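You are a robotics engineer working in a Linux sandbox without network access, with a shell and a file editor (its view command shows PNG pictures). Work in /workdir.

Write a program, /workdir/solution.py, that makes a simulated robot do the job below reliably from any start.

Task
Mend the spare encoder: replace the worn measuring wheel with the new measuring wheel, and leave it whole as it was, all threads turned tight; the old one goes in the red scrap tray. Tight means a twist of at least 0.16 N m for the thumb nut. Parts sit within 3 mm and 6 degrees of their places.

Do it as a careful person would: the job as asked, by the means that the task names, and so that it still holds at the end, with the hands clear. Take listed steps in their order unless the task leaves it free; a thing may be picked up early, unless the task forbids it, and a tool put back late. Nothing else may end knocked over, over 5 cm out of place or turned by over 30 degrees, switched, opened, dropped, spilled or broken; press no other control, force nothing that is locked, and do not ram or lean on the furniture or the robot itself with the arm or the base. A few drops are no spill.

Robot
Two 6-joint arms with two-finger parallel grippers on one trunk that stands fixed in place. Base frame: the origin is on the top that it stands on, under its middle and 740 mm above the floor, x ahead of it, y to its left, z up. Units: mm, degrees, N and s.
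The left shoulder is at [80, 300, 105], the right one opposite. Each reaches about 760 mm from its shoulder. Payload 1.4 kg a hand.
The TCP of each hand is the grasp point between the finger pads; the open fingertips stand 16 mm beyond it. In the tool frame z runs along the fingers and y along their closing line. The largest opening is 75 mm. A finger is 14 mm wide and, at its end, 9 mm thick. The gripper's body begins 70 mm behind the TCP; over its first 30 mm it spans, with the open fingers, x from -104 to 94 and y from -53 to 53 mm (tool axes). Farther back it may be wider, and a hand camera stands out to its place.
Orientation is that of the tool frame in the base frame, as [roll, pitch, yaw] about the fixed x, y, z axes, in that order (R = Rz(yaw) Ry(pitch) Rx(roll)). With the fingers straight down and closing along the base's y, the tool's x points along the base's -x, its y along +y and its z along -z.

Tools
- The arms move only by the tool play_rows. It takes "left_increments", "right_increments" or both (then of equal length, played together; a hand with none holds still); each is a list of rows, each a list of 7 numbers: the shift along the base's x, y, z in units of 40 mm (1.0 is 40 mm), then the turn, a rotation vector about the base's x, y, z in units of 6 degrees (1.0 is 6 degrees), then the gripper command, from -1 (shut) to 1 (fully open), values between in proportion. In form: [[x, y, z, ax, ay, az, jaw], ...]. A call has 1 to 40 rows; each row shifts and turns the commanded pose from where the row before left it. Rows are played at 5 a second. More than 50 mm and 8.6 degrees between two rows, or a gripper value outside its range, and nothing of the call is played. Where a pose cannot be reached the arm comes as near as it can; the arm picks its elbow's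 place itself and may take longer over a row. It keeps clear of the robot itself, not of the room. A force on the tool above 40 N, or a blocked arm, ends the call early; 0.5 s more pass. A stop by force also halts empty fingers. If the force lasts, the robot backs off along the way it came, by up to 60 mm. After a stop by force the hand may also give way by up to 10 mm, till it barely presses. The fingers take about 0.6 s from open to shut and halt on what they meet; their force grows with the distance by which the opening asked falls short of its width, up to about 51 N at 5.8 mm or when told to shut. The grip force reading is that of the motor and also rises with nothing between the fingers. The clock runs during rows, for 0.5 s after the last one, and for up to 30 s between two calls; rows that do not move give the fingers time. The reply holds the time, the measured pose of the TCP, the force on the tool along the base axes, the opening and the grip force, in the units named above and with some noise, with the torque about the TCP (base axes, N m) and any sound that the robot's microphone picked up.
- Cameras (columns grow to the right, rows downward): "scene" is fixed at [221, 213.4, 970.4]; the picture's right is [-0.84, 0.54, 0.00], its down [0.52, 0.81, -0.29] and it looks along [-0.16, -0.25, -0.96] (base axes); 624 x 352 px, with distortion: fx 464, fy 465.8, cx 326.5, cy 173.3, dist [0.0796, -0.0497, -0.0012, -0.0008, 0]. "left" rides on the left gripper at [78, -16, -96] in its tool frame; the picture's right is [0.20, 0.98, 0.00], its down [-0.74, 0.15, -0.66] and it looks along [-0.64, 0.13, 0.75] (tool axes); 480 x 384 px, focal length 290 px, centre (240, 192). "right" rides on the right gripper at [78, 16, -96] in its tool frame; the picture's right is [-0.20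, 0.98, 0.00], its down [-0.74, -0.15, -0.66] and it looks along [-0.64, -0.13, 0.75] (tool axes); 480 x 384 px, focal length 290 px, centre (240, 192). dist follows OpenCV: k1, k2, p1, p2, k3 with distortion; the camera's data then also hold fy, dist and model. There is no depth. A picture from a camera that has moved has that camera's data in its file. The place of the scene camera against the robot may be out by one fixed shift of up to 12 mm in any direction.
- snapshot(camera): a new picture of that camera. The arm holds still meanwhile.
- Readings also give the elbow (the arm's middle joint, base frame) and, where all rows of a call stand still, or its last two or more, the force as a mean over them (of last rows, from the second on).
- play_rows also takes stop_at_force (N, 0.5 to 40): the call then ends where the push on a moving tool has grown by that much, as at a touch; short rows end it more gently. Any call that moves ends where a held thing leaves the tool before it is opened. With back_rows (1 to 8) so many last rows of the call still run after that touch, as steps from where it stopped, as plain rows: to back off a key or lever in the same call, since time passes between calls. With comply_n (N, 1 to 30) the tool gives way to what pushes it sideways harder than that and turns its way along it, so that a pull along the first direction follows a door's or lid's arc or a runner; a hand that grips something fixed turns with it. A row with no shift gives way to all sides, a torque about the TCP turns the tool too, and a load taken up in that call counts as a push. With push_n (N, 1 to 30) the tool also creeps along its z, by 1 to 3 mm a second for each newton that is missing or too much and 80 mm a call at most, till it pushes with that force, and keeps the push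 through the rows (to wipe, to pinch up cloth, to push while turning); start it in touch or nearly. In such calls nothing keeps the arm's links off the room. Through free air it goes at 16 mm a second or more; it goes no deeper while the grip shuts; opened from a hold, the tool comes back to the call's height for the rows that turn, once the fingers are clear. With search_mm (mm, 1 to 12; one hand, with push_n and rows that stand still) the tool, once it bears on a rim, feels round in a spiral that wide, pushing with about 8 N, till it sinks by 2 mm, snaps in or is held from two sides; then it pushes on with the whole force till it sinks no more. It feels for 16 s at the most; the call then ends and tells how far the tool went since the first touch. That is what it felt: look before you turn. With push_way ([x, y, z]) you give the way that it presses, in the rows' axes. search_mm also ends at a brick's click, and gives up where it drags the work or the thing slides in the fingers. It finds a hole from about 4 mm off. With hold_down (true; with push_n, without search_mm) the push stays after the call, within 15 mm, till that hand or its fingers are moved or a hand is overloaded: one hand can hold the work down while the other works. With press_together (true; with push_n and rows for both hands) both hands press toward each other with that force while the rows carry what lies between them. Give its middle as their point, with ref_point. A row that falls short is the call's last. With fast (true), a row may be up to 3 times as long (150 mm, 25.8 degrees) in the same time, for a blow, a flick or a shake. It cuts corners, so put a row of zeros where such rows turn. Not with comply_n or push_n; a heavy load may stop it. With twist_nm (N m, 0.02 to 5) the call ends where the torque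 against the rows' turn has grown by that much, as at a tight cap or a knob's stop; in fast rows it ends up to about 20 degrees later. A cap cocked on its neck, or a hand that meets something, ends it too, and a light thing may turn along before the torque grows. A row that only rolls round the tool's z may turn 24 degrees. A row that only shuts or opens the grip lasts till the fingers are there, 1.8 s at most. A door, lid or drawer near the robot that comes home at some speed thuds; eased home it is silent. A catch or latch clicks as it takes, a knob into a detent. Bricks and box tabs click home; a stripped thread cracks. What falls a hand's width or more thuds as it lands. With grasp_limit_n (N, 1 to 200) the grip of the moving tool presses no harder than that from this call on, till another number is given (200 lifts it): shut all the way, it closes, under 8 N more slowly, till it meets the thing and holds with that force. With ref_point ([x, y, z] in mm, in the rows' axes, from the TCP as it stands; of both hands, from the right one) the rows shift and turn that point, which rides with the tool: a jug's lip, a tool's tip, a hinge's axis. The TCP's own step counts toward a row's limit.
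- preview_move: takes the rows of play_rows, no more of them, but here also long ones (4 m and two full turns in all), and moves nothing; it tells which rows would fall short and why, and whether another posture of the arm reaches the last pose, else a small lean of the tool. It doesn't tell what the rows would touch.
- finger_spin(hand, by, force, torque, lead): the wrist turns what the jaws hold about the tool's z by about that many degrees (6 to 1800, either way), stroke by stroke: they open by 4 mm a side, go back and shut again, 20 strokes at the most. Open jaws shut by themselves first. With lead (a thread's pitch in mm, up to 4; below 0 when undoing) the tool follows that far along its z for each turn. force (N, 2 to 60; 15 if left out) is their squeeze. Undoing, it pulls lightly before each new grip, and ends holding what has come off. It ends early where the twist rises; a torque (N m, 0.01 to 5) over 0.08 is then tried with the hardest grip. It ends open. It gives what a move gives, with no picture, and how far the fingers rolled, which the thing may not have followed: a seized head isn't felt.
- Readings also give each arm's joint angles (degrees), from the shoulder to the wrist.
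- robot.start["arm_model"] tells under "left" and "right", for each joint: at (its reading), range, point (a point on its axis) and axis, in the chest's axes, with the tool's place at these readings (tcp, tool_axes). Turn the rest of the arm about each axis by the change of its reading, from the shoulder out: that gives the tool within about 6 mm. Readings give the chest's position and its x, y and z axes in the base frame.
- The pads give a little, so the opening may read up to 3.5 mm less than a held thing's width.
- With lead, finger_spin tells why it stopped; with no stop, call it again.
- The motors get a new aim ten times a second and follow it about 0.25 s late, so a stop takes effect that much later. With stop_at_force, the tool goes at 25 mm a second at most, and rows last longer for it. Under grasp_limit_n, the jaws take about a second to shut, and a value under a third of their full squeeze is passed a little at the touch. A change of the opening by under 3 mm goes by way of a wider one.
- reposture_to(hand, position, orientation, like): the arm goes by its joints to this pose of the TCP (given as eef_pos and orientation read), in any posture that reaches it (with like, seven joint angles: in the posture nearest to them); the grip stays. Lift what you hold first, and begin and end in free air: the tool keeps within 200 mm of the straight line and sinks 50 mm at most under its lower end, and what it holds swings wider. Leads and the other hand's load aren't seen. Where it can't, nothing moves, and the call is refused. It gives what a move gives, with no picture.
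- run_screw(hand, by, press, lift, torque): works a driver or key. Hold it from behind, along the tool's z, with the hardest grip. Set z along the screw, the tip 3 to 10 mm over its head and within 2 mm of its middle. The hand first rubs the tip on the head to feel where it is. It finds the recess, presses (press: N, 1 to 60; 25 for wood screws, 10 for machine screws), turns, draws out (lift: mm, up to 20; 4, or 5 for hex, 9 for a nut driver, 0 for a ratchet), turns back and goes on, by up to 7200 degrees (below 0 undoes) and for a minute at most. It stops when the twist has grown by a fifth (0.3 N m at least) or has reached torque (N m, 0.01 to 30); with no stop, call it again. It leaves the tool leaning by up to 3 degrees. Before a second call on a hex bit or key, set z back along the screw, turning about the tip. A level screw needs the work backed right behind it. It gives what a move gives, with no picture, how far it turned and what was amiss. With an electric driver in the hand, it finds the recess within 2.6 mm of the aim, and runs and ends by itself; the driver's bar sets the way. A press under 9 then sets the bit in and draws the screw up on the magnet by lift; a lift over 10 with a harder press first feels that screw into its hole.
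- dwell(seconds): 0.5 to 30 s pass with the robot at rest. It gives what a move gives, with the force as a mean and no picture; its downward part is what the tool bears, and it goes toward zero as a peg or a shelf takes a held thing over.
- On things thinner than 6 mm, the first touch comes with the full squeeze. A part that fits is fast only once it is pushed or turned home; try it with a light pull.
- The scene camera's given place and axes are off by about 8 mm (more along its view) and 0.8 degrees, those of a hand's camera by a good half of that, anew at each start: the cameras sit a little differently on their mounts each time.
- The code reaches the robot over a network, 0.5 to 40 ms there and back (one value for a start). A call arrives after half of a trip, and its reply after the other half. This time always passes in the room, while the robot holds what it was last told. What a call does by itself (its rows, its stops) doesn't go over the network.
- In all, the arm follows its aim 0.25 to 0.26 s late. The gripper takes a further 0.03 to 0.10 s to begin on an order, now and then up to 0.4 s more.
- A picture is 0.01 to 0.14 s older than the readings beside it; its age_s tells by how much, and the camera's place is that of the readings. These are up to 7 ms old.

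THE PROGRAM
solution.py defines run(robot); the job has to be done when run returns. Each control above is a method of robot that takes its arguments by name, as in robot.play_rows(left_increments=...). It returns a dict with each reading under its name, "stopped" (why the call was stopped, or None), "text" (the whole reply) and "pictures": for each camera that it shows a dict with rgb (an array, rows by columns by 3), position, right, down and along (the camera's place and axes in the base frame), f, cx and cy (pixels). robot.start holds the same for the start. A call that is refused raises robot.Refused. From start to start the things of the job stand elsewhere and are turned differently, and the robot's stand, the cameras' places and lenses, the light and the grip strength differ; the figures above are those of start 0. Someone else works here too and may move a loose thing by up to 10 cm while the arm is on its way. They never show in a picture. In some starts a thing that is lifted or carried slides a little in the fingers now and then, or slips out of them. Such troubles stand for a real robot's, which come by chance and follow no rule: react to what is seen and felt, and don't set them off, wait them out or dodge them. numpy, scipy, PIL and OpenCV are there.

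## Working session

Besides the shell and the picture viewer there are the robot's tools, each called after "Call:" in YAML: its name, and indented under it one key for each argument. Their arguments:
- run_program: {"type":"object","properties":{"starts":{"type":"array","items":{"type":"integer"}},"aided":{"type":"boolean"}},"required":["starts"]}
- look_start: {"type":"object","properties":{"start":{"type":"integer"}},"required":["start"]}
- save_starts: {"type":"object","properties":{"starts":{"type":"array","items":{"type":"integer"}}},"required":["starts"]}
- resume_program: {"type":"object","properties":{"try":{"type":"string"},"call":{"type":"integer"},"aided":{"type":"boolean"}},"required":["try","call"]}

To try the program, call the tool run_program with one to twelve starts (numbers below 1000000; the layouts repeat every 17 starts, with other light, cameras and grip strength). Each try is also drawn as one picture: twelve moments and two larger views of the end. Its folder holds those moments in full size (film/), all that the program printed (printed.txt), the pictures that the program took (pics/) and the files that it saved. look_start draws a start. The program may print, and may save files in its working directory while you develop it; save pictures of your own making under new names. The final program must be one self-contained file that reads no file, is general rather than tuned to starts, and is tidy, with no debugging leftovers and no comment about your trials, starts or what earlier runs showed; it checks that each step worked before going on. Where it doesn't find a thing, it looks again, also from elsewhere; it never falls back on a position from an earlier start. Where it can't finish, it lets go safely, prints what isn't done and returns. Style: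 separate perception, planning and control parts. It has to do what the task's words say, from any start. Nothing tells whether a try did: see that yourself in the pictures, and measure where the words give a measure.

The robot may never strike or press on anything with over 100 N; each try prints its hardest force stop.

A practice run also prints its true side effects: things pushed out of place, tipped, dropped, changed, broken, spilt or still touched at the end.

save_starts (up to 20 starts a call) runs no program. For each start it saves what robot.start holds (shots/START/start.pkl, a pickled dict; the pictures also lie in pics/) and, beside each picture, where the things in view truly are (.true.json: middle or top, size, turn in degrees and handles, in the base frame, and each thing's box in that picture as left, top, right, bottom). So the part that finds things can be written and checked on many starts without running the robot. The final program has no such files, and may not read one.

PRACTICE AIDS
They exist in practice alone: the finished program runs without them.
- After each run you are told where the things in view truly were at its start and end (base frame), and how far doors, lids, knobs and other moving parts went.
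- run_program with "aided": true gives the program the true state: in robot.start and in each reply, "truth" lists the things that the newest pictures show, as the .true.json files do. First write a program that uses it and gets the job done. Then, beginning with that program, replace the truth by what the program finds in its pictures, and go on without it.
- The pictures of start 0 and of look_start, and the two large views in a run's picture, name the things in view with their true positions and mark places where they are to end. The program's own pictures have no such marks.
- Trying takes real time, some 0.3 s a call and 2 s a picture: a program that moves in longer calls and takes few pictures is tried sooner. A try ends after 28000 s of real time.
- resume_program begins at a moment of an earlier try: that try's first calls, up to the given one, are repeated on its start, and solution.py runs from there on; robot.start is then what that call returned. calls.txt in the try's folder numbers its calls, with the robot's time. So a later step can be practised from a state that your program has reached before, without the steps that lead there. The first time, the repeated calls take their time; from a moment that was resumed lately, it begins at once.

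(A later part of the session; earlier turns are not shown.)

Call:
run_program:
  starts: [6,7,12,100,101,104,106,107,110,111,112,113]
  aided: true

```text
start 6: the program ran to its end; ended at 782 s after 671 calls; force stops 0; side effects: none; picture: runs/018_start6/film.png
truly, at the start (base frame, mm): new measuring wheel middle [122.0, 191.0, 12.0], turned -83.0 degrees; clamp washer middle [130.0, 30.0, 95.0], turned -90.0 degrees; thumb nut middle [130.0, 30.0, 111.0], turned -90.0 degrees; worn measuring wheel middle [130.0, 30.0, 78.0], turned -90.0 degrees; red scrap tray top [222.0, -146.0, 4.0], turned -88.0 degrees; scrap tray middle [222.0, -146.0, 14.0], turned -88.0 degrees
truly, at the end (base frame, mm): new measuring wheel middle [130.0, 30.0, 78.0], turned -150.0 degrees; clamp washer middle [130.0, 29.0, 95.0], turned -103.0 degrees; thumb nut middle [130.0, 30.0, 111.0], turned 27.0 degrees; worn measuring wheel middle [227.0, -145.0, 16.0], turned -110.0 degrees; red scrap tray top [222.0, -146.0, 4.0], turned -88.0 degrees; scrap tray middle [222.0, -146.0, 14.0], turned -88.0 degrees
new wheel [264.   6.   0.] heading 0 lean 7 gap 36
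set down [265.2   7.5  -2.4]
hover new wheel [265.2   7.5  -0. ] heading 0 lean 8 gap 36
table new wheel [272.2   4.1   1.2] [ 0.5 -0.3] 0.99 85
hover new wheel [272.2   4.1   1.2] heading -12 lean 8 gap 38
table new wheel [272.1   4.    1. ] [0.2 0.4] 0.93 75
miss [-0.1  0.8 -0.5 -0.   0.3 -0. ]
held new wheel 0.87 61 [ 3.  -0.1 29.5] [-7.5  0.6]
bore in hand -1.2 5.6
held new wheel 0.88 61 [ 3.  -0.1 29.7] [-7.6  0.5]
bore in hand 1.0 11.7
fix [16.3 24.6 -4.8  3.8 -1.7 -0.6] 0.98 79
held new wheel 0.9 62 [ 2.9 -0.  29.7] [-7.5  0.4]
bore in hand -0.1 11.8
fix [16.2 24.7 -4.8  3.8 -1.7 -0.6] 0.96 74
miss [-0.1  0.   2.3  0.4  0.4 -0.3]
gap -0.5 [-0.2 -0.4 49.5  1.4  1.   0.1]
fix [16.  24.9 -5.9  3.6 -2.  -0.3] 0.97 108
spindle new wheel [ 0.1 -0.3 -0.4 -0.1  0.1  0. ] 0.98 80
hover washer [267.1  75.5  -0. ] heading 0 lean 0 gap 45
table washer [270.   78.4  -5.2] [-0.4  0.2] 0.94 45
hover washer [270.   78.4  -5.2] heading 0 lean 0 gap 47
table washer [268.6  78.6  -3.1] [-0.4  0.3] 0.96 46
miss [ 0.  -1.4  1.9 -0.4  0.1  0.1]
held washer 0.96 27 [-0.5 -0.  14.8] [-0.5  0. ]
held washer 0.93 26 [-0.9  0.1 14.7] [ 2.6 -0.8]
fix [16.6 24.4 -3.2  3.5 -2.  -0.7] 0.98 132
held washer 0.89 25 [-0.7  0.1 14.9] [ 1.4 -1.1]
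fix [15.8 23.  -2.6  3.3 -1.9 -1. ] 1.0 135
miss [ 1.5  1.2 -0.3 -0.7  0.3 -0. ]
gap 1.6 [ 0.7 -0.3 23.4  1.8  1.   0. ]
gap 1.6 [-0.1 -0.8 23.4  2.3  1.6  0.8]
fix [15.2 24.5 -5.7  3.7 -1.9 -0.6] 0.9 102
spindle washer [ 0.3 -0.7 -0.7  0.2  0.1  0. ] 0.85 41
hover thumb nut [220.6 152.    0. ] heading 0 lean 0 gap 27
table thumb nut [217.8 154.5  -3.9] [-0.1  0.2] 0.9 43
hover thumb nut [217.8 154.5  -3.9] heading 0 lean 0 gap 24
table thumb nut [217.1 154.1  -3.9] [-0.5  0.2] 0.94 45
miss [ 0.2 -0.1  0.2 -0.2  0.9  0.2]
held thumb nut 0.91 30 [-0.8 -0.1 22.2] [0.7 0.5]
held thumb nut 0.82 27 [-1.   0.  22.5] [0.2 0.4]
fix [15.1 24.7 -4.4  3.8 -1.8 -0.9] 0.97 154
held thumb nut 0.85 28 [-1.2  0.1 22.8] [-0.4  0.2]
fix [15.2 25.  -4.7  3.9 -1.6 -0.9] 0.98 161
miss [ 0.6  2.1  3.3 -0.1 -0.3  0. ]
nut at [  0.3  -0.1 107.6]
nut at [ -2.9   1.  104.9]
rise 0.5
final 16 stopped in row 13 (left hand): the torque grew by the amount asked; the commanded pose is now the measured one 19.918044410491945
fix [16.  24.4 -5.4  3.8 -1.8 -0.3] 0.97 92
spindle thumb nut [ 0.  -0.  -0.1  0.  -0.   0. ] 0.83 40
Done: the new wheel is on, the thumb nut is tight and the worn wheel is in the tray.
real time 1142

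start 7: the program ran to its end; ended at 394 s after 1056 calls; force stops 0; side effects: wheel new is still touched; picture: runs/018_start7/film.png
truly, at the start (base frame, mm): new measuring wheel middle [32.0, 167.0, 12.0], turned -81.0 degrees; thumb nut middle [130.0, 30.0, 111.0], turned -90.0 degrees; worn measuring wheel middle [130.0, 30.0, 78.0], turned -90.0 degrees; red scrap tray top [203.0, -133.0, 4.0], turned -91.0 degrees; scrap tray middle [203.0, -133.0, 14.0], turned -91.0 degrees
truly, at the end (base frame, mm): new measuring wheel middle [319.0, 276.0, 99.0], turned 92.0 degrees; clamp washer middle [257.0, 85.0, 5.0], turned -78.0 degrees; thumb nut middle [190.0, 146.0, 11.0], turned -12.0 degrees; worn measuring wheel middle [211.0, -134.0, 16.0], turned -101.0 degrees; red scrap tray top [203.0, -133.0, 4.0], turned -91.0 degrees; scrap tray middle [203.0, -133.0, 14.0], turned -91.0 degrees
mount 1.0 [-5.6  2.6  3.2 -0.1 -0.  -0.3]
mount 0.9868421052631579 [ 3.  -2.3  0.2 -0.2 -0.1  0.3]
encoder [115.  32.   0.]
spot scrap tray [ 192.5 -132.9    0. ]
spot new wheel [ 14.4 169.7   0. ]
fix [-8.4 16.7 -7.2  3.7  2.8  0.8] 0.97 113
fix [-7.  18.2 -9.1  3.9  2.5  0.7] 0.85 101
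miss [-0.2 -0.1  0.3 -0.2  0.1  0.4]
rise 0.1
rise 0.8
rise 0.8
rise 0.5
rise 0.6
rise 0.4
rise 0.5
rise 0.4
rise 0.7
rise 0.5
rise 0.5
rise 0.4
rise 0.8
rise 0.4
rise 0.7
rise 0.9
rise 0.5
rise 0.1
rise 10.4
hover thumb nut [182. 152.   0.] heading 0 lean 0 gap 27
set down [181.4 152.   -7.7]
fix [-7.7 17.  -9.   3.7  2.6  0.6] 0.97 74
fix [-9.3 15.8 -5.7  3.2  2.7  0.7] 0.93 113
miss [-0.   0.  -0.1 -0.1 -0.1  0.1]
hover washer [244.  90.   0.] heading 0 lean 0 gap 47
set down [244.2  89.   -2.6]
fix [-10.9   2.7  -1.3  -0.7  -2.7   1.4] 0.99 97
fix [-11.8   2.7  -1.6  -1.   -2.7   1.8] 0.98 125
miss [ 0.   0.1  0.9  0.3 -0.1 -0. ]
hover worn wheel [ 192.5 -132.9    4. ] heading 0 lean 8 gap 40
held worn wheel 1.0 32 [ 2.5 -0.  28.8] [-7.8 -0. ]
bore in hand -0.2 8.5
spot scrap tray [ 191.  -127.4    0. ]
set down [ 191.2 -126.8    2.2]
table worn wheel [ 195.  -130.4    2.6] [-0.2  0.5] 1.0 48
spot scrap tray [ 199.2 -123.1    0. ]
hover new wheel [ 14.4 169.7   0. ] heading -45 lean 8 gap 3
table new wheel [  8.6 162.7   2.1] [0.4 0.7] 0.85 73
hover new wheel [  8.6 162.7   2.1] heading -49 lean 8 gap 15
table new wheel [  8.2 162.    2.1] [0.6 0.9] 0.86 69
miss [ 0.7  0.5 -0.5  0.1 -0.6 -0.1]
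held new wheel 0.87 62 [ 3.8  0.3 29.8] [-7.6 -0.7]
bore in hand 14.1 9.4
held new wheel 0.85 56 [ 0.1  0.5 31. ] [ 6.9 -1.7]
bore in hand 25.2 2.9
fix [-11.7  18.   -7.7   2.6   2.2   0.1] 0.96 72
Setback: the new wheel has slid in the fingers.
Setback: there is no way to lay the new wheel down.
Setback: there is no way to lay the new wheel down.
Setback: there is no way to lay the new wheel down.
Setback: there is no way to lay the new wheel down.
Setback: there is no way to lay the new wheel down.
Setback: there is no way to lay the new wheel down.
Setback: there is no way to lay the new wheel down.
Stopped: it failed 8 times.  Not done: fit the new wheel; refit the washer; tighten the thumb nut
The left hand could not be cleared: there is no way to lay the new wheel down.
real time 874

start 12: the program ran to its end; ended at 715 s after 395 calls; force stops 0; side effects: none; picture: runs/018_start12/film.png
truly, at the start (base frame, mm): new measuring wheel middle [38.0, 120.0, 12.0], turned -104.0 degrees; thumb nut middle [130.0, 30.0, 111.0], turned -90.0 degrees; worn measuring wheel middle [130.0, 30.0, 78.0], turned -90.0 degrees; red scrap tray top [198.0, -120.0, 4.0], turned -71.0 degrees; scrap tray middle [198.0, -120.0, 14.0], turned -71.0 degrees
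truly, at the end (base frame, mm): new measuring wheel middle [130.0, 30.0, 78.0], turned -151.0 degrees; clamp washer middle [131.0, 30.0, 95.0], turned -85.0 degrees; thumb nut middle [130.0, 30.0, 111.0], turned 24.0 degrees; worn measuring wheel middle [209.0, -123.0, 16.0], turned -99.0 degrees; red scrap tray top [198.0, -120.0, 4.0], turned -71.0 degrees; scrap tray middle [198.0, -120.0, 14.0], turned -71.0 degrees
heel 0.94 66 [ 3.6 -0.3 29.4] [-7.2  0.9]
bore in hand -0.2 10.0
fix [ 4.8  5.9 -2.7  1.8 -3.7 -4.1] 0.96 70
held new wheel 0.96 67 [ 3.7 -0.3 29.4] [-7.3  0.8]
bore in hand 0.1 10.1
fix [ 4.5  5.9 -3.7  1.9 -3.8 -4.1] 0.93 70
miss [ 0.   0.4  1.  -0.5  0.4 -0. ]
gap -1.1 [ 0.3 -0.  50.1  0.7 -0.  -0. ]
fix [ 5.9  5.5 -2.8  2.  -4.  -3.1] 0.93 96
spindle new wheel [ 0.  -0.1 -0.  -0.1  0.   0. ] 0.94 81
hover washer [260.3  69.6  -0. ] heading 0 lean 0 gap 44
table washer [261.5  71.2  -0.5] [-0.3 -0.9] 0.85 41
hover washer [261.5  71.2  -0.5] heading 0 lean 0 gap 46
table washer [261.5  71.2  -0.5] [-0.3 -0.9] 0.0 0
Setback: the washer is not where it was.
fix [ 5.7  6.4 -3.2  2.  -3.8 -3.6] 0.9 105
spindle washer [-0.2 -0.1 14.8  0.   0.  -0. ] 0.15 7
spot washer [329.8   7.3   0. ]
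hover washer [329.8   7.3   0. ] heading 0 lean 0 gap 66
table washer [331.4   7.6  -0.8] [-0.5  0.1] 0.85 41
hover washer [331.4   7.6  -0.8] heading 0 lean 0 gap 68
table washer [331.    7.3   0.5] [-0.2  0. ] 0.94 45
miss [ 0.6 -1.1  0.2 -0.3 -0.3  0. ]
held washer 0.97 29 [ 0.3 -0.2 15.4] [-1.7 -0.7]
held washer 0.97 29 [-0.1 -0.1 15.5] [ 0.3 -1.3]
fix [ 6.4  6.4 -4.   1.4 -3.4 -4.2] 0.95 129
held washer 0.97 29 [ 0.1 -0.1 15.4] [-0.1 -1.7]
fix [ 5.   6.1 -3.9  1.4 -3.5 -4.4] 0.95 129
miss [ 3.7  1.1 -0.5 -0.1  1.5  0. ]
gap 22.6 [-0.4  0.5  2.4  0.9  0.3  0.1]
gap 2.5 [ 1.6 -1.2 22.5  0.4 -0.1 -0.2]
gap 2.5 [ 1.4 -2.  22.5  0.9  0.3  0.3]
fix [ 5.7  6.2 -2.7  2.2 -3.8 -3.5] 0.86 96
spindle washer [-0.3  0.7  1.4 -0.2 -0.2  0. ] 0.9 44
hover thumb nut [213.  147.5  -0. ] heading 0 lean 0 gap 27
table thumb nut [213.  154.5  -0.6] [-0.9 -0.6] 0.96 46
hover thumb nut [213.  154.5  -0.6] heading 0 lean 0 gap 31
table thumb nut [212.8 153.4  -0.9] [-0.9 -0.3] 0.92 44
miss [-0.1  0.1  0.6  0.2  0.3  0.3]
held thumb nut 0.91 29 [-0.7 -0.1 20.8] [-0.3 -0.4]
held thumb nut 0.81 26 [-1.   0.1 21.3] [-1.5 -0.2]
fix [ 4.7  8.5 -4.5  1.7 -3.1 -4.2] 0.98 166
held thumb nut 0.81 26 [-1.5  0.1 21.8] [-0.7 -0.5]
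fix [ 4.3  8.4 -4.5  1.9 -3.  -4.2] 0.98 150
miss [ 0.2  1.1  2.9 -0.4  0.5  0. ]
nut at [  0.8   0.1 107.2]
nut at [ -1.6   6.5 103.8]
rise 0.7
final 17 stopped in row 15 (left hand): the torque grew by the amount asked; the commanded pose is now the measured one 23.42632777720611
fix [ 5.1  5.2 -3.2  2.  -3.9 -3.4] 0.89 82
spindle thumb nut [-0.2 -0.   0.4 -0.  -0.1 -0. ] 0.81 39
Done: the new wheel is on, the thumb nut is tight and the worn wheel is in the tray.
real time 879

start 100: the program ran to its end; ended at 593 s after 372 calls; force stops 0; side effects: none; picture: runs/018_start100/film.png
truly, at the start (base frame, mm): new measuring wheel middle [101.0, 147.0, 12.0], turned -67.0 degrees; thumb nut middle [130.0, 30.0, 111.0], turned -90.0 degrees; worn measuring wheel middle [130.0, 30.0, 78.0], turned -90.0 degrees; red scrap tray top [219.0, -177.0, 4.0], turned -58.0 degrees; scrap tray middle [219.0, -177.0, 14.0], turned -58.0 degrees
truly, at the end (base frame, mm): new measuring wheel middle [130.0, 30.0, 78.0], turned -89.0 degrees; clamp washer middle [130.0, 30.0, 95.0], turned -99.0 degrees; thumb nut middle [130.0, 30.0, 111.0], turned 23.0 degrees; worn measuring wheel middle [228.0, -176.0, 16.0], turned -111.0 degrees; red scrap tray top [219.0, -177.0, 4.0], turned -58.0 degrees; scrap tray middle [219.0, -177.0, 14.0], turned -58.0 degrees
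]
hover new wheel [ 89.8 142.2   0. ] heading 45 lean 8 gap 18
table new wheel [ 90.8 141.2  -2.3] [ 0.4 -0.1] 0.99 85
hover new wheel [ 90.8 141.2  -2.3] heading 43 lean 8 gap 16
table new wheel [ 90.3 141.   -2.5] [0.1 0.3] 0.95 78
miss [ 0.3  0.2  0.9  0.3  0.2 -0.1]
held new wheel 0.94 68 [ 2.2  0.1 28.7] [-7.1  0. ]
bore in hand 0.5 10.7
held new wheel 0.96 70 [ 2.3  0.1 28.7] [-7.5  0. ]
bore in hand 0.0 10.9
fix [-11.4  -7.9  -3.   -0.3  -1.1  -2.3] 0.99 106
held new wheel 0.96 70 [ 2.3  0.1 28.7] [-7.6  0. ]
bore in hand 0.5 11.0
fix [-11.6  -7.8  -3.5  -0.2  -1.1  -2.5] 0.98 101
miss [ 0.7  0.6  0.3 -0.4 -0.3  1.3]
gap -0.9 [ 0.1  0.5 50.   0.4  0.3 -0. ]
fix [-10.9  -8.3  -2.9  -0.2  -1.1  -2.1] 0.96 117
spindle new wheel [-0.  -0.1 -0.   0.   0.1  0. ] 0.94 81
hover washer [250.2  63.3  -0. ] heading 0 lean 0 gap 44
table washer [251.8  65.9  -0. ] [0.1 0. ] 0.9 43
hover washer [251.8  65.9  -0. ] heading 0 lean 0 gap 46
table washer [250.8  65.6   1.4] [ 0.7 -0.5] 0.98 47
miss [ 0.3 -0.8  1.7  0.  -0.2 -0.4]
held washer 1.0 28 [-0.  -0.2 14.9] [-1.9 -0.4]
held washer 1.0 28 [-0.  -0.3 14.8] [-1.4 -0.6]
fix [-10.8  -8.9  -4.3  -0.6  -0.6  -2.3] 0.99 144
held washer 1.0 28 [-0.5 -0.3 15.3] [-1.1 -0.8]
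fix [-11.3  -8.8  -4.2  -0.5  -0.7  -2.5] 0.97 141
miss [0.7 0.2 0.1 0.2 0.4 0. ]
gap 21.7 [0.9 0.2 3.3 1.3 0.7 0. ]
gap 1.6 [ 0.6 -0.5 23.4  0.1  0.2 -0.2]
gap 1.5 [ 0.9 -1.  23.5  0.7  0.2  0.3]
fix [-12.5  -8.6  -3.   -0.2  -1.1  -2.4] 0.91 108
spindle washer [-0.   0.1  0.  -0.1 -0.1  0. ] 0.9 43
hover thumb nut [200.6 138.6  -0. ] heading 0 lean 0 gap 27
table thumb nut [202.6 142.5  -0.5] [-0.4 -0.4] 0.88 42
hover thumb nut [202.6 142.5  -0.5] heading 0 lean 0 gap 30
table thumb nut [202.1 141.7  -0.9] [-1.  -0.5] 0.9 43
miss [ 0.1 -0.2 -0.4  0.1  0.1 -0.2]
held thumb nut 0.91 30 [-0.8 -0.1 21.9] [ 0.5 -0.3]
held thumb nut 0.85 28 [-0.6 -0.  21.8] [-0.6 -0.2]
fix [-11.5  -6.9  -3.1  -0.6  -1.   -2.4] 0.99 186
held thumb nut 0.88 29 [-0.7  0.  21.9] [-1.1 -0.2]
fix [-11.9  -6.7  -3.3  -0.4  -0.8  -2.4] 0.98 182
miss [-0.4 -0.4  0.3 -0.8 -0.8 -0. ]
nut at [ -0.1   0.  107.9]
nut at [  0.5   3.3 107.8]
rise 1.4
final 17 stopped in row 10 (left hand): the torque grew by the amount asked; the commanded pose is now the measured one 11.798437756289019
fix [-11.8  -8.6  -3.1  -0.2  -1.2  -2.1] 0.95 104
spindle thumb nut [-0.  0. -0.  0. -0.  0.] 0.81 39
Done: the new wheel is on, the thumb nut is tight and the worn wheel is in the tray.
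real time 717

start 101: the program ran to its end; ended at 30 s after 27 calls; force stops 0; side effects: none; picture: runs/018_start101/film.png
truly, at the start (base frame, mm): new measuring wheel middle [45.0, 153.0, 12.0], turned -36.0 degrees; thumb nut middle [130.0, 30.0, 111.0], turned -90.0 degrees; worn measuring wheel middle [130.0, 30.0, 78.0], turned -90.0 degrees; red scrap tray top [167.0, -160.0, 4.0], turned -97.0 degrees; scrap tray middle [167.0, -160.0, 14.0], turned -97.0 degrees
truly, at the end (base frame, mm): new measuring wheel middle [45.0, 153.0, 12.0], turned -36.0 degrees; clamp washer middle [130.0, 30.0, 95.0], turned -90.0 degrees; thumb nut middle [130.0, 30.0, 111.0], turned -90.0 degrees; worn measuring wheel middle [130.0, 30.0, 78.0], turned -90.0 degrees; red scrap tray top [167.0, -160.0, 4.0], turned -97.0 degrees; scrap tray middle [167.0, -160.0, 14.0], turned -97.0 degrees
mount 0.974025974025974 [-4.  -1.8 -3.2 -0.2  0.3 -0. ]
mount 0.9871794871794872 [-0.9  2.2 -6.  -0.  -0.1 -0.2]
encoder [128.  55.   0.]
spot scrap tray [ 168.9 -137.1    0. ]
spot new wheel [ 41.4 180.6   0. ]
bad fix 0.54 66
Setback: the encoder was not made out.
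bad fix 0.62 75
Setback: the encoder was not made out.
bad fix 0.41 34
Setback: the encoder was not made out.
bad fix 0.61 74
Setback: the encoder was not made out.
bad fix 0.61 75
Setback: the encoder was not made out.
bad fix 0.37 28
Setback: the encoder was not made out.
bad fix 0.63 78
Setback: the encoder was not made out.
bad fix 0.6 73
Setback: the encoder was not made out.
Stopped: it failed 8 times.  Not done: take off the thumb nut; take off the washer; scrap the worn wheel; fit the new wheel; refit the washer; tighten the thumb nut
real time 74

start 104: the program ran to its end; ended at 28 s after 27 calls; force stops 0; side effects: none; picture: runs/018_start104/film.png
truly, at the start (base frame, mm): new measuring wheel middle [172.0, 182.0, 12.0], turned -63.0 degrees; thumb nut middle [130.0, 30.0, 111.0], turned -90.0 degrees; worn measuring wheel middle [130.0, 30.0, 78.0], turned -90.0 degrees; red scrap tray top [228.0, -104.0, 4.0], turned -117.0 degrees; scrap tray middle [228.0, -104.0, 14.0], turned -117.0 degrees
truly, at the end (base frame, mm): new measuring wheel middle [172.0, 182.0, 12.0], turned -63.0 degrees; clamp washer middle [130.0, 30.0, 95.0], turned -90.0 degrees; thumb nut middle [130.0, 30.0, 111.0], turned -90.0 degrees; worn measuring wheel middle [130.0, 30.0, 78.0], turned -90.0 degrees; red scrap tray top [228.0, -104.0, 4.0], turned -117.0 degrees; scrap tray middle [228.0, -104.0, 14.0], turned -117.0 degrees
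mount 1.0 [-2.8  0.  -0.5 -0.   0.1 -0. ]
mount 0.9868421052631579 [-7.7  2.6  4.  -0.1 -0.1  0.1]
encoder [127.   5.   0.]
spot scrap tray [ 228.3 -127.7    0. ]
spot new wheel [168.4 154.4   0. ]
bad fix 0.36 21
Setback: the encoder was not made out.
bad fix 0.31 20
Setback: the encoder was not made out.
bad fix 0.18 14
Setback: the encoder was not made out.
bad fix 0.32 22
Setback: the encoder was not made out.
bad fix 0.4 22
Setback: the encoder was not made out.
bad fix 0.23 14
Setback: the encoder was not made out.
bad fix 0.24 17
Setback: the encoder was not made out.
bad fix 0.37 23
Setback: the encoder was not made out.
Stopped: it failed 8 times.  Not done: take off the thumb nut; take off the washer; scrap the worn wheel; fit the new wheel; refit the washer; tighten the thumb nut
real time 68

start 106: the program ran to its end; ended at 723 s after 767 calls; force stops 0; side effects: none; picture: runs/018_start106/film.png
truly, at the start (base frame, mm): new measuring wheel middle [203.0, 171.0, 12.0], turned -40.0 degrees; thumb nut middle [130.0, 30.0, 111.0], turned -90.0 degrees; worn measuring wheel middle [130.0, 30.0, 78.0], turned -90.0 degrees; red scrap tray top [207.0, -195.0, 4.0], turned -101.0 degrees; scrap tray middle [207.0, -195.0, 14.0], turned -101.0 degrees
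truly, at the end (base frame, mm): new measuring wheel middle [130.0, 30.0, 78.0], turned -29.0 degrees; clamp washer middle [130.0, 30.0, 95.0], turned 125.0 degrees; thumb nut middle [130.0, 30.0, 111.0], turned 25.0 degrees; worn measuring wheel middle [217.0, -198.0, 16.0], turned -142.0 degrees; red scrap tray top [207.0, -195.0, 4.0], turned -101.0 degrees; scrap tray middle [207.0, -195.0, 14.0], turned -101.0 degrees
[ 0.  -0.1 -0.1  0.   0.   0. ] 0.93 77
hover washer [ 1.7 99.2  0. ] heading 105 lean 0 gap 8
table washer [ 4.8 99.4  0.8] [-0.4 -0. ] 0.94 45
hover washer [ 4.8 99.4  0.8] heading 15 lean 22 gap -14
table washer [ -1.3 101.2   2.8] [0.6 1.8] 0.94 45
miss [-0.6 -1.2 -0.5  0.   0.1  0. ]
held washer 1.0 30 [ 3.5 -0.  16.3] [-20.5   0. ]
hover washer [  0. 100.   0.] heading 285 lean 21 gap 5
set down [-0.8 99.7  1.3]
hover washer [-0.8 99.7  0. ] heading 60 lean 0 gap 17
table washer [ -6.5 102.5   4.6] [-0.7  0.3] 0.88 42
hover washer [ -6.5 102.5   4.6] heading 60 lean 0 gap 22
table washer [ -7.8 103.6   1.6] [0.9 0.1] 0.9 43
miss [-0.1  0.8  1.8  0.3  0.1 -0.2]
held washer 1.0 31 [ 0.4  0.2 15. ] [0.2 0.1]
hover washer [248. -20.   0.] heading 0 lean 0 gap 29
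set down [248.4 -19.7  -1.9]
hover washer [248.4 -19.7  -0. ] heading 0 lean 0 gap 32
table washer [245.6 -17.3  -1.4] [-0.1  0.1] 0.94 45
hover washer [245.6 -17.3  -1.4] heading 0 lean 0 gap 29
table washer [244.3 -18.1  -0.9] [-0.3  0. ] 0.88 43
miss [-0.4 -0.6  0.9 -0.1  0.1  0.2]
held washer 1.0 28 [-0.8 -0.1 15.3] [-1.  -0.7]
held washer 1.0 28 [-0.4 -0.2 14.8] [-2.  -0.8]
fix [-2.5  1.9 -6.2  3.   0.5 -2.9] 0.96 133
held washer 1.0 28 [-0.5 -0.2 15. ] [-1.8 -1.1]
fix [-2.7  2.3 -6.2  3.   0.5 -3. ] 0.93 130
miss [1.1 0.1 0.7 0.1 0.1 0. ]
gap 21.7 [ 1.3  0.2  3.3  1.2  0.2 -0.1]
gap 1.7 [ 0.5 -0.7 23.3  0.4  0.1  0. ]
gap 1.8 [ 0.6 -1.  23.2  1.1  0.   0.2]
fix [-2.9  2.5 -7.2  3.2 -0.  -2.8] 0.88 93
spindle washer [-0.3 -0.1 -0.  -0.  -0.   0. ] 0.88 42
hover thumb nut [247.7  69.3  -0. ] heading 0 lean 0 gap 40
table thumb nut [250.4  72.5  -3.2] [-0.5 -0.6] 0.9 43
hover thumb nut [250.4  72.5  -3.2] heading 0 lean 0 gap 43
table thumb nut [250.1  71.5  -3.8] [-1.  -0.9] 0.9 43
miss [-0.3 -0.2  0.4  0.2 -0.   0.1]
held thumb nut 0.91 29 [-0.4 -0.  21. ] [ 0.2 -0.4]
held thumb nut 0.84 27 [-0.4  0.1 21.2] [-1.3 -0.4]
fix [-4.9  4.  -5.5  2.5  0.8 -3.1] 0.98 177
held thumb nut 0.81 26 [-1.3  0.2 21.9] [-0.1 -0.5]
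fix [-4.8  4.2 -5.5  2.7  0.9 -3.1] 0.97 167
miss [ 0.  -0.2  0.9 -0.   1.   0. ]
nut at [  1.   -0.2 107.6]
nut at [ -2.1   3.1 107.7]
rise 1.1
final 16 stopped in row 11 (left hand): the torque grew by the amount asked; the commanded pose is now the measured one 14.691779086191275
fix [-3.1  2.6 -7.1  3.2  0.  -2.9] 0.96 95
spindle thumb nut [ 0.1 -0.2  0.1  0.  -0.   0. ] 0.83 40
Done: the new wheel is on, the thumb nut is tight and the worn wheel is in the tray.
real time 1083

start 107: the program ran to its end; ended at 621 s after 489 calls; force stops 0; side effects: none; picture: runs/018_start107/film.png
truly, at the start (base frame, mm): new measuring wheel middle [142.0, 167.0, 12.0], turned -43.0 degrees; thumb nut middle [130.0, 30.0, 111.0], turned -90.0 degrees; worn measuring wheel middle [130.0, 30.0, 78.0], turned -90.0 degrees; red scrap tray top [239.0, -124.0, 4.0], turned -70.0 degrees; scrap tray middle [239.0, -124.0, 14.0], turned -70.0 degrees
truly, at the end (base frame, mm): new measuring wheel middle [130.0, 30.0, 78.0], turned 29.0 degrees; clamp washer middle [130.0, 29.0, 95.0], turned 126.0 degrees; thumb nut middle [130.0, 30.0, 111.0], turned 25.0 degrees; worn measuring wheel middle [246.0, -120.0, 16.0], turned -107.0 degrees; red scrap tray top [239.0, -124.0, 4.0], turned -70.0 degrees; scrap tray middle [239.0, -124.0, 14.0], turned -70.0 degrees
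  0.2]
held new wheel 0.87 62 [ 2.5 -0.  29.5] [-7.1  0.2]
bore in hand -0.3 12.9
held new wheel 0.92 65 [ 2.7 -0.1 29.3] [-7.4  0.6]
bore in hand 0.9 12.1
fix [ 4.5 12.2 -3.3  2.6 -0.3 -0.1] 0.98 86
held new wheel 0.94 67 [ 2.7 -0.1 29.3] [-7.4  0.6]
bore in hand 0.4 12.1
fix [ 5.1 11.8 -3.3  2.6 -0.3 -0.2] 0.96 79
miss [-0.7  0.6  1.4  0.1 -0.2  0.4]
gap -0.1 [-0.2 -0.  49.1  0.4  0.2 -0.2]
fix [ 5.4 12.5 -4.5  2.7 -0.3 -0.1] 0.94 102
spindle new wheel [-0.  -0.2 -0.3 -0.   0.2  0. ] 0.91 75
hover washer [ 11.7 107.1   0. ] heading -75 lean 22 gap 2
table washer [  9.7 108.7  -2.7] [ 0.2 -0.7] 0.46 22
Setback: the washer is not where it was.
fix [ 3.6 11.9 -3.9  2.5 -0.3 -0.6] 0.9 103
spindle washer [ 0.  -0.  19.5  0.   0.  -0. ] 0.1 5
spot washer None
spot washer [ 15.8 111.8   0. ]
hover washer [ 15.8 111.8   0. ] heading 255 lean 0 gap 13
table washer [  8.8 108.2   3.8] [ 1.2 -0.1] 0.77 37
hover washer [  8.8 108.2   3.8] heading 255 lean 0 gap 19
table washer [  6.9 110.3   0. ] [ 1.9 -0.2] 0.9 43
miss [-0.2  0.5 -0.5  0.1 -0.1 -0.1]
held washer 0.97 30 [-0.3  0.1 16.2] [-0.3  0.1]
held washer 0.97 30 [ 0.7 -0.  14.2] [1.2 0. ]
fix [ 4.1 11.2 -2.   2.4 -0.2 -0.5] 0.99 135
held washer 1.0 31 [ 0.5 -0.1 14.6] [0.8 0.1]
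fix [ 5.7 11.7 -1.9  2.4 -0.2 -0.2] 0.98 134
miss [-3.5  0.3  0.7  0.1 -0.3  0. ]
gap 21.3 [-0.3  0.5  3.7  0.1  0.4  0. ]
gap 1.9 [ 0.2 -0.5 23.1 -0.1  0.6 -0.2]
gap 1.9 [ 0.4 -0.7 23.1  1.   0.2  0.1]
fix [ 4.7 12.2 -3.8  2.7 -0.3 -0.2] 0.89 102
spindle washer [-0.2 -0.6  0.1  0.1 -0.1  0. ] 0.94 45
hover thumb nut [235.3 117.   -0. ] heading 0 lean 0 gap 32
table thumb nut [237.  118.5  -3.3] [-0.   0.2] 0.9 43
hover thumb nut [237.  118.5  -3.3] heading 0 lean 0 gap 34
table thumb nut [236.  117.   -3.5] [-0.6  0.6] 0.92 44
miss [ 0.3  0.1  0.1 -0.2 -0.  -0.2]
held thumb nut 0.97 32 [-0.   0.  21.6] [0.8 0. ]
held thumb nut 0.91 30 [-0.3  0.1 22. ] [-0.1  0.1]
fix [ 4.5 11.4 -2.6  2.7 -0.1 -0.2] 0.98 150
held thumb nut 0.85 28 [-0.9  0.2 22.5] [ 0.7 -0.4]
fix [ 4.5 11.5 -2.6  2.5 -0.  -0.5] 0.99 167
miss [-1.1 -0.8  0.9 -0.2 -0.  -0. ]
nut at [  0.7  -0.4 107.1]
nut at [ -2.5  -0.9 106.4]
rise 0.6
final 17 stopped in row 14 (left hand): the torque grew by the amount asked; the commanded pose is now the measured one 21.592919262710907
fix [ 4.6 11.6 -3.7  2.7 -0.3 -0.4] 0.98 96
spindle thumb nut [ 0.  -0.2 -0.1  0.1  0.   0. ] 0.81 39
Done: the new wheel is on, the thumb nut is tight and the worn wheel is in the tray.
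real time 819

start 110: the program ran to its end; ended at 307 s after 478 calls; force stops 0; side effects: none; picture: runs/018_start110/film.png
truly, at the start (base frame, mm): new measuring wheel middle [25.0, 147.0, 12.0], turned -57.0 degrees; thumb nut middle [130.0, 30.0, 111.0], turned -90.0 degrees; worn measuring wheel middle [130.0, 30.0, 78.0], turned -90.0 degrees; red scrap tray top [245.0, -125.0, 4.0], turned -105.0 degrees; scrap tray middle [245.0, -125.0, 14.0], turned -105.0 degrees
truly, at the end (base frame, mm): new measuring wheel middle [-23.0, 215.0, 12.0], turned -64.0 degrees; clamp washer middle [257.0, 69.0, 5.0], turned -72.0 degrees; thumb nut middle [206.0, 145.0, 11.0], turned -15.0 degrees; worn measuring wheel middle [250.0, -128.0, 16.0], turned -106.0 degrees; red scrap tray top [245.0, -125.0, 4.0], turned -105.0 degrees; scrap tray middle [245.0, -125.0, 14.0], turned -105.0 degrees
mount 1.0 [ 0.9  0.3 -2.6 -0.4 -0.2  0.1]
mount 1.0 [-5.6 -8.   4.9  0.3 -0.   0.1]
encoder [134.8  43.6   0. ]
spot scrap tray [ 250.2 -109.     0. ]
spot new wheel [ 29.2 158.8   0. ]
fix [ 9.5 19.3 -2.5  2.1 -0.9  0.6] 0.96 107
fix [ 9.6 18.8 -2.   1.8 -1.2 -0.1] 0.9 106
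miss [-0.3  0.9 -0.1  0.1  0.2  0.4]
rise 0.6
rise 0.7
rise 0.7
rise 0.9
rise 0.8
rise 0.6
rise 0.6
rise 0.4
rise 0.7
rise 0.7
rise 0.7
rise 0.7
rise 0.7
rise 0.7
rise 0.6
rise 0.7
rise 0.8
rise 0.4
rise 9.3
hover thumb nut [210. 162.   0.] heading 0 lean 0 gap 28
set down [211.3 160.   -3.8]
fix [10.  19.3 -2.6  2.1 -1.1  0.7] 0.97 78
fix [10.3 18.8 -2.4  2.  -1.1  0.1] 0.92 111
miss [ 0.1  0.1 -0.3  0.2  0.  -0.2]
hover washer [264.  84.   0.] heading 0 lean 0 gap 43
set down [264.1  83.7  -1.8]
fix [15.3  9.2 -8.9 -3.9 -1.5  3.9] 0.95 72
fix [15.5  6.7 -9.8 -3.8 -1.5  4.1] 0.9 103
miss [-0.   0.5 -0.5 -0.3  0.5 -0.1]
hover worn wheel [ 250.2 -109.     4. ] heading 0 lean 8 gap 65
held worn wheel 1.0 32 [ 2.5  0.  30.5] [-8.7 -0.2]
bore in hand 1.9 9.4
spot scrap tray [ 259.7 -117.5    0. ]
hover worn wheel [ 259.7 -117.5    4. ] heading 0 lean 9 gap 67
held worn wheel 1.0 32 [ 2.4  0.1 30.6] [-8.7 -0.2]
bore in hand 0.5 9.3
spot scrap tray [ 259.3 -114.5    0. ]
set down [ 259.5 -114.9   -1.7]
table worn wheel [ 259.7 -116.7   -1.6] [0.5 0.9] 1.0 48
spot scrap tray [ 266.  -108.4    0. ]
hover new wheel [ 29.2 158.8   0. ] heading -60 lean 8 gap 19
table new wheel [  9.2 179.7   2.9] [-0.  -0.1] 0.06 5
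Setback: the new wheel is not where it was.
fix [ 8.4 19.6 -3.   1.8 -1.1  0.2] 0.92 73
spindle new wheel [-0.2  0.3 -3.  -0.  -0.1  0. ] 0.21 17
spot new wheel [ 126.2 -354.3    0. ]
Stopped: the new wheel lies out of reach.  Not done: fit the new wheel; refit the washer; tighten the thumb nut
real time 531

start 111: the program ran to its end; ended at 30 s after 27 calls; force stops 0; side effects: none; picture: runs/018_start111/film.png
truly, at the start (base frame, mm): new measuring wheel middle [191.0, 211.0, 12.0], turned -37.0 degrees; clamp washer middle [130.0, 30.0, 95.0], turned -90.0 degrees; thumb nut middle [130.0, 30.0, 111.0], turned -90.0 degrees; worn measuring wheel middle [130.0, 30.0, 78.0], turned -90.0 degrees; red scrap tray top [222.0, -174.0, 4.0], turned -104.0 degrees; scrap tray middle [222.0, -174.0, 14.0], turned -104.0 degrees
truly, at the end (base frame, mm): new measuring wheel middle [191.0, 211.0, 12.0], turned -37.0 degrees; clamp washer middle [130.0, 30.0, 95.0], turned -90.0 degrees; thumb nut middle [130.0, 30.0, 111.0], turned -90.0 degrees; worn measuring wheel middle [130.0, 30.0, 78.0], turned -90.0 degrees; red scrap tray top [222.0, -174.0, 4.0], turned -104.0 degrees; scrap tray middle [222.0, -174.0, 14.0], turned -104.0 degrees
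mount 0.9866666666666667 [-0.4 -2.3  3.5 -0.2 -0.1  0.1]
mount 0.987012987012987 [ 3.3  2.6 -7.  -0.4 -0.   0. ]
encoder [139.   2.   0.]
spot scrap tray [ 233.3 -187.4    0. ]
spot new wheel [202.  179.6   0. ]
bad fix 0.42 29
Setback: the encoder was not made out.
bad fix 0.39 28
Setback: the encoder was not made out.
bad fix 0.31 23
Setback: the encoder was not made out.
bad fix 0.43 29
Setback: the encoder was not made out.
bad fix 0.42 29
Setback: the encoder was not made out.
bad fix 0.33 25
Setback: the encoder was not made out.
bad fix 0.44 29
Setback: the encoder was not made out.
bad fix 0.42 29
Setback: the encoder was not made out.
Stopped: it failed 8 times.  Not done: take off the thumb nut; take off the washer; scrap the worn wheel; fit the new wheel; refit the washer; tighten the thumb nut
real time 68

start 112: the program ran to its end; ended at 665 s after 390 calls; force stops 0; side effects: none; picture: runs/018_start112/film.png
truly, at the start (base frame, mm): new measuring wheel middle [165.0, 234.0, 12.0], turned -79.0 degrees; thumb nut middle [130.0, 30.0, 111.0], turned -90.0 degrees; worn measuring wheel middle [130.0, 30.0, 78.0], turned -90.0 degrees; red scrap tray top [239.0, -118.0, 4.0], turned -91.0 degrees; scrap tray middle [239.0, -118.0, 14.0], turned -91.0 degrees
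truly, at the end (base frame, mm): new measuring wheel middle [130.0, 30.0, 78.0], turned -31.0 degrees; clamp washer middle [130.0, 30.0, 95.0], turned -84.0 degrees; thumb nut middle [130.0, 30.0, 111.0], turned 25.0 degrees; worn measuring wheel middle [243.0, -115.0, 16.0], turned -109.0 degrees; red scrap tray top [239.0, -118.0, 4.0], turned -91.0 degrees; scrap tray middle [239.0, -118.0, 14.0], turned -91.0 degrees
new wheel 0.92 66 [ 3.2 -0.1 29.9] [-7.6  0.3]
bore in hand -0.5 9.3
held new wheel 0.96 70 [ 3.4 -0.2 29.8] [-7.9  0.4]
bore in hand 0.2 9.6
fix [-10.4  18.2  -4.4   0.8  -0.4   1.2] 0.92 94
held new wheel 0.96 70 [ 3.3 -0.2 29.8] [-7.8  0.4]
bore in hand -0.1 9.6
fix [-10.3  18.1  -4.2   0.7  -0.3   1. ] 0.91 89
miss [-0.8 -0.4  2.6 -0.4 -0.1 -0.1]
gap -0.4 [-0.2  0.3 49.4  0.1  0.2  0.1]
fix [-11.3  17.8  -4.    1.2  -0.6   1.4] 0.9 113
spindle new wheel [-0.   0.   0.2 -0.   0.1 -0. ] 0.92 79
hover washer [258.3  80.2  -0. ] heading 0 lean 0 gap 51
table washer [258.3  80.2   0. ] [0. 0.] 0.0 0
Setback: the washer is not where it was.
fix [-10.5  17.9  -4.1   1.   -0.3   1.2] 0.89 112
spindle washer [-0.2 -0.  16.9 -0.  -0.  -0. ] 0.15 7
spot washer [355.   52.4   0. ]
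hover washer [355.   52.4   0. ] heading 0 lean 0 gap 80
table washer [349.9  55.5   4.3] [-0.2  0.4] 0.92 44
hover washer [349.9  55.5   4.3] heading 0 lean 0 gap 79
table washer [349.9  53.7   3.5] [-0.3  0.5] 0.9 44
miss [ 0.4  0.5 -0.4  0.2  0.2 -0.1]
held washer 1.0 28 [-4.  -0.7 18.4] [ 2.1 -0.5]
held washer 0.93 26 [-4.  -0.7 18.3] [ 0.2 -1.1]
fix [-9.8 17.5 -4.7  0.9 -0.9  1.2] 0.84 129
held washer 0.9 26 [-4.5 -0.6 19. ] [ 1.2 -1.3]
fix [-10.1  18.1  -4.7   0.8  -0.9   1.3] 0.9 138
miss [-0.2  1.1  2.   0.1  0.3  0. ]
gap 22.7 [0.1 0.9 2.4 0.9 0.5 0. ]
gap 2.3 [ 0.7 -1.  22.7 -0.5 -0.3 -0.1]
gap 2.4 [ 1.  -1.7 22.7  0.5 -0.7 -0. ]
fix [-10.7  17.6  -4.2   1.   -0.4   1.3] 0.85 110
spindle washer [-0.7  0.5  0.9 -0.2 -0.3 -0. ] 0.85 41
hover thumb nut [208.4 154.   -0. ] heading 0 lean 0 gap 28
table thumb nut [208.6 155.   -0.6] [-0.5 -0.1] 0.92 44
hover thumb nut [208.6 155.   -0.6] heading 0 lean 0 gap 29
table thumb nut [207.8 153.6  -1. ] [-0.7 -0.1] 0.94 45
miss [ 0.7  0.2  0.3 -0.1 -0.1 -0.1]
held thumb nut 0.94 31 [-0.1 -0.2 21.3] [ 0.2 -0.1]
held thumb nut 0.84 27 [ 0.  -0.2 21.4] [-1.7 -0.1]
fix [-9.3 17.6 -4.4  0.9 -0.6  1.2] 0.94 175
held thumb nut 0.81 26 [-0.2 -0.1 21.7] [-1.7 -0.1]
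fix [-9.6 17.8 -4.2  0.9 -0.5  1.2] 0.96 174
miss [ 0.1  0.7  1.6  0.  -0.4  0. ]
nut at [ -1.1  -0.3 108.1]
nut at [  1.1  -0.9 107.6]
rise 0.7
final 16 stopped in row 15 (left hand): the torque grew by the amount asked; the commanded pose is now the measured one 23.996650769750744
fix [-12.2  17.4  -3.9   1.2  -0.5   1.2] 0.92 101
spindle thumb nut [-0.2 -0.1  0.5 -0.  -0.2 -0. ] 0.88 42
Done: the new wheel is on, the thumb nut is tight and the worn wheel is in the tray.
real time 814

start 113: the program ran to its end; ended at 876 s after 932 calls; force stops 8, the hardest at 40 N; side effects: none; picture: runs/018_start113/film.png
truly, at the start (base frame, mm): new measuring wheel middle [217.0, 192.0, 12.0], turned -105.0 degrees; thumb nut middle [130.0, 30.0, 111.0], turned -90.0 degrees; worn measuring wheel middle [130.0, 30.0, 78.0], turned -90.0 degrees; red scrap tray top [222.0, -135.0, 4.0], turned -84.0 degrees; scrap tray middle [222.0, -135.0, 14.0], turned -84.0 degrees
truly, at the end (base frame, mm): new measuring wheel middle [130.0, 30.0, 78.0], turned -89.0 degrees; clamp washer middle [81.0, -97.0, 5.0], turned -149.0 degrees; thumb nut middle [260.0, 91.0, 11.0], turned -3.0 degrees; worn measuring wheel middle [228.0, -134.0, 16.0], turned -103.0 degrees; red scrap tray top [222.0, -135.0, 4.0], turned -84.0 degrees; scrap tray middle [222.0, -135.0, 14.0], turned -84.0 degrees
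-75 lean 2 gap 22
set down [ 77.8 -88.7  -1.1]
hover washer [ 77.8 -88.7  -0. ] heading -75 lean 0 gap 23
table washer [ 81. -89.  -6.] [-0.1 -0.3] 0.8 39
hover washer [ 81. -89.  -6.] heading -75 lean 0 gap 19
table washer [ 79.7 -88.7  -3.6] [-0.1 -0.3] 0.88 42
miss [ 0.1 -0.5 -0.5 -0.2 -0.1 -0.2]
Setback: the fingers missed the washer.
fix [ 0.8 -0.4 -4.  -1.3  0.   0.5] 0.94 103
spindle washer [0. 0. 0. 0. 0. 0.] 0.0 0
spot washer None
spot washer [ 82.  -88.6   0. ]
hover washer [ 82.  -88.6   0. ] heading -75 lean 0 gap 22
table washer [ 80.2 -88.3  -5.5] [-0.2 -0.2] 0.81 39
hover washer [ 80.2 -88.3  -5.5] heading -75 lean 0 gap 19
table washer [ 79.3 -88.   -3. ] [-0.  -0.4] 0.94 45
miss [-0.  -0.1 -0.4  0.   0.1 -0.1]
held washer 0.97 30 [ 2.  -0.1 15.7] [-1.9 -0.1]
hover washer [ 78. -90.   0.] heading -75 lean 2 gap 22
set down [ 77.9 -89.6  -1. ]
hover washer [ 77.9 -89.6  -0. ] heading -75 lean 0 gap 23
table washer [ 81.  -90.3  -6. ] [-0.2 -0.2] 0.86 42
hover washer [ 81.  -90.3  -6. ] heading -75 lean 0 gap 20
table washer [ 79.7 -89.9  -2.9] [-0.2  0. ] 0.88 42
miss [ 0.1  0.1 -0.4  0.  -0.  -0.2]
held washer 0.97 29 [ 2.1 -0.2 16. ] [-1.3 -0.2]
hover washer [ 78. -90.   0.] heading -75 lean 1 gap 22
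set down [ 78.4 -89.6  -1. ]
hover washer [ 78.4 -89.6  -0. ] heading -75 lean 0 gap 23
table washer [ 81.2 -90.3  -5.5] [-0.1 -0. ] 0.81 39
hover washer [ 81.2 -90.3  -5.5] heading -75 lean 0 gap 21
table washer [ 80.8 -89.9  -3.3] [-0.1 -0.1] 0.85 41
miss [-0.1 -0.1 -0.6  0.  -0.  -0. ]
held washer 0.9 28 [ 3.6 -0.2 15.8] [-1.7 -0.2]
hover washer [ 78. -90.   0.] heading -75 lean 2 gap 22
set down [ 77.8 -90.3  -1. ]
Setback: the washer does not sit well in the fingers.
hover washer [ 77.8 -90.3  -0. ] heading -75 lean 0 gap 24
table washer [ 81.1 -91.   -5.9] [-0. -0.] 0.81 39
hover washer [ 81.1 -91.   -5.9] heading -75 lean 0 gap 21
table washer [ 79.5 -90.3  -2.9] [-0.2 -0.2] 0.86 42
miss [ 0.4 -0.1 -0.5 -0.2 -0.1 -0.2]
held washer 0.94 29 [ 2.1 -0.2 15.9] [-1.6  0. ]
hover washer [ 78. -90.   0.] heading -75 lean 2 gap 23
set down [ 77.7 -89.4  -0.9]
hover washer [ 77.7 -89.4  -0. ] heading -75 lean 0 gap 23
table washer [ 81.6 -90.   -5.5] [ 0. -0.] 0.79 38
hover washer [ 81.6 -90.   -5.5] heading -75 lean 0 gap 20
table washer [ 80.1 -89.8  -3.1] [ 0.1 -0.1] 0.88 42
miss [ 0.4  1.1 -0.4  0.2 -0.1 -0. ]
Setback: the fingers missed the washer.
Stopped: it failed 8 times.  Not done: refit the washer; tighten the thumb nut
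real time 1103
```

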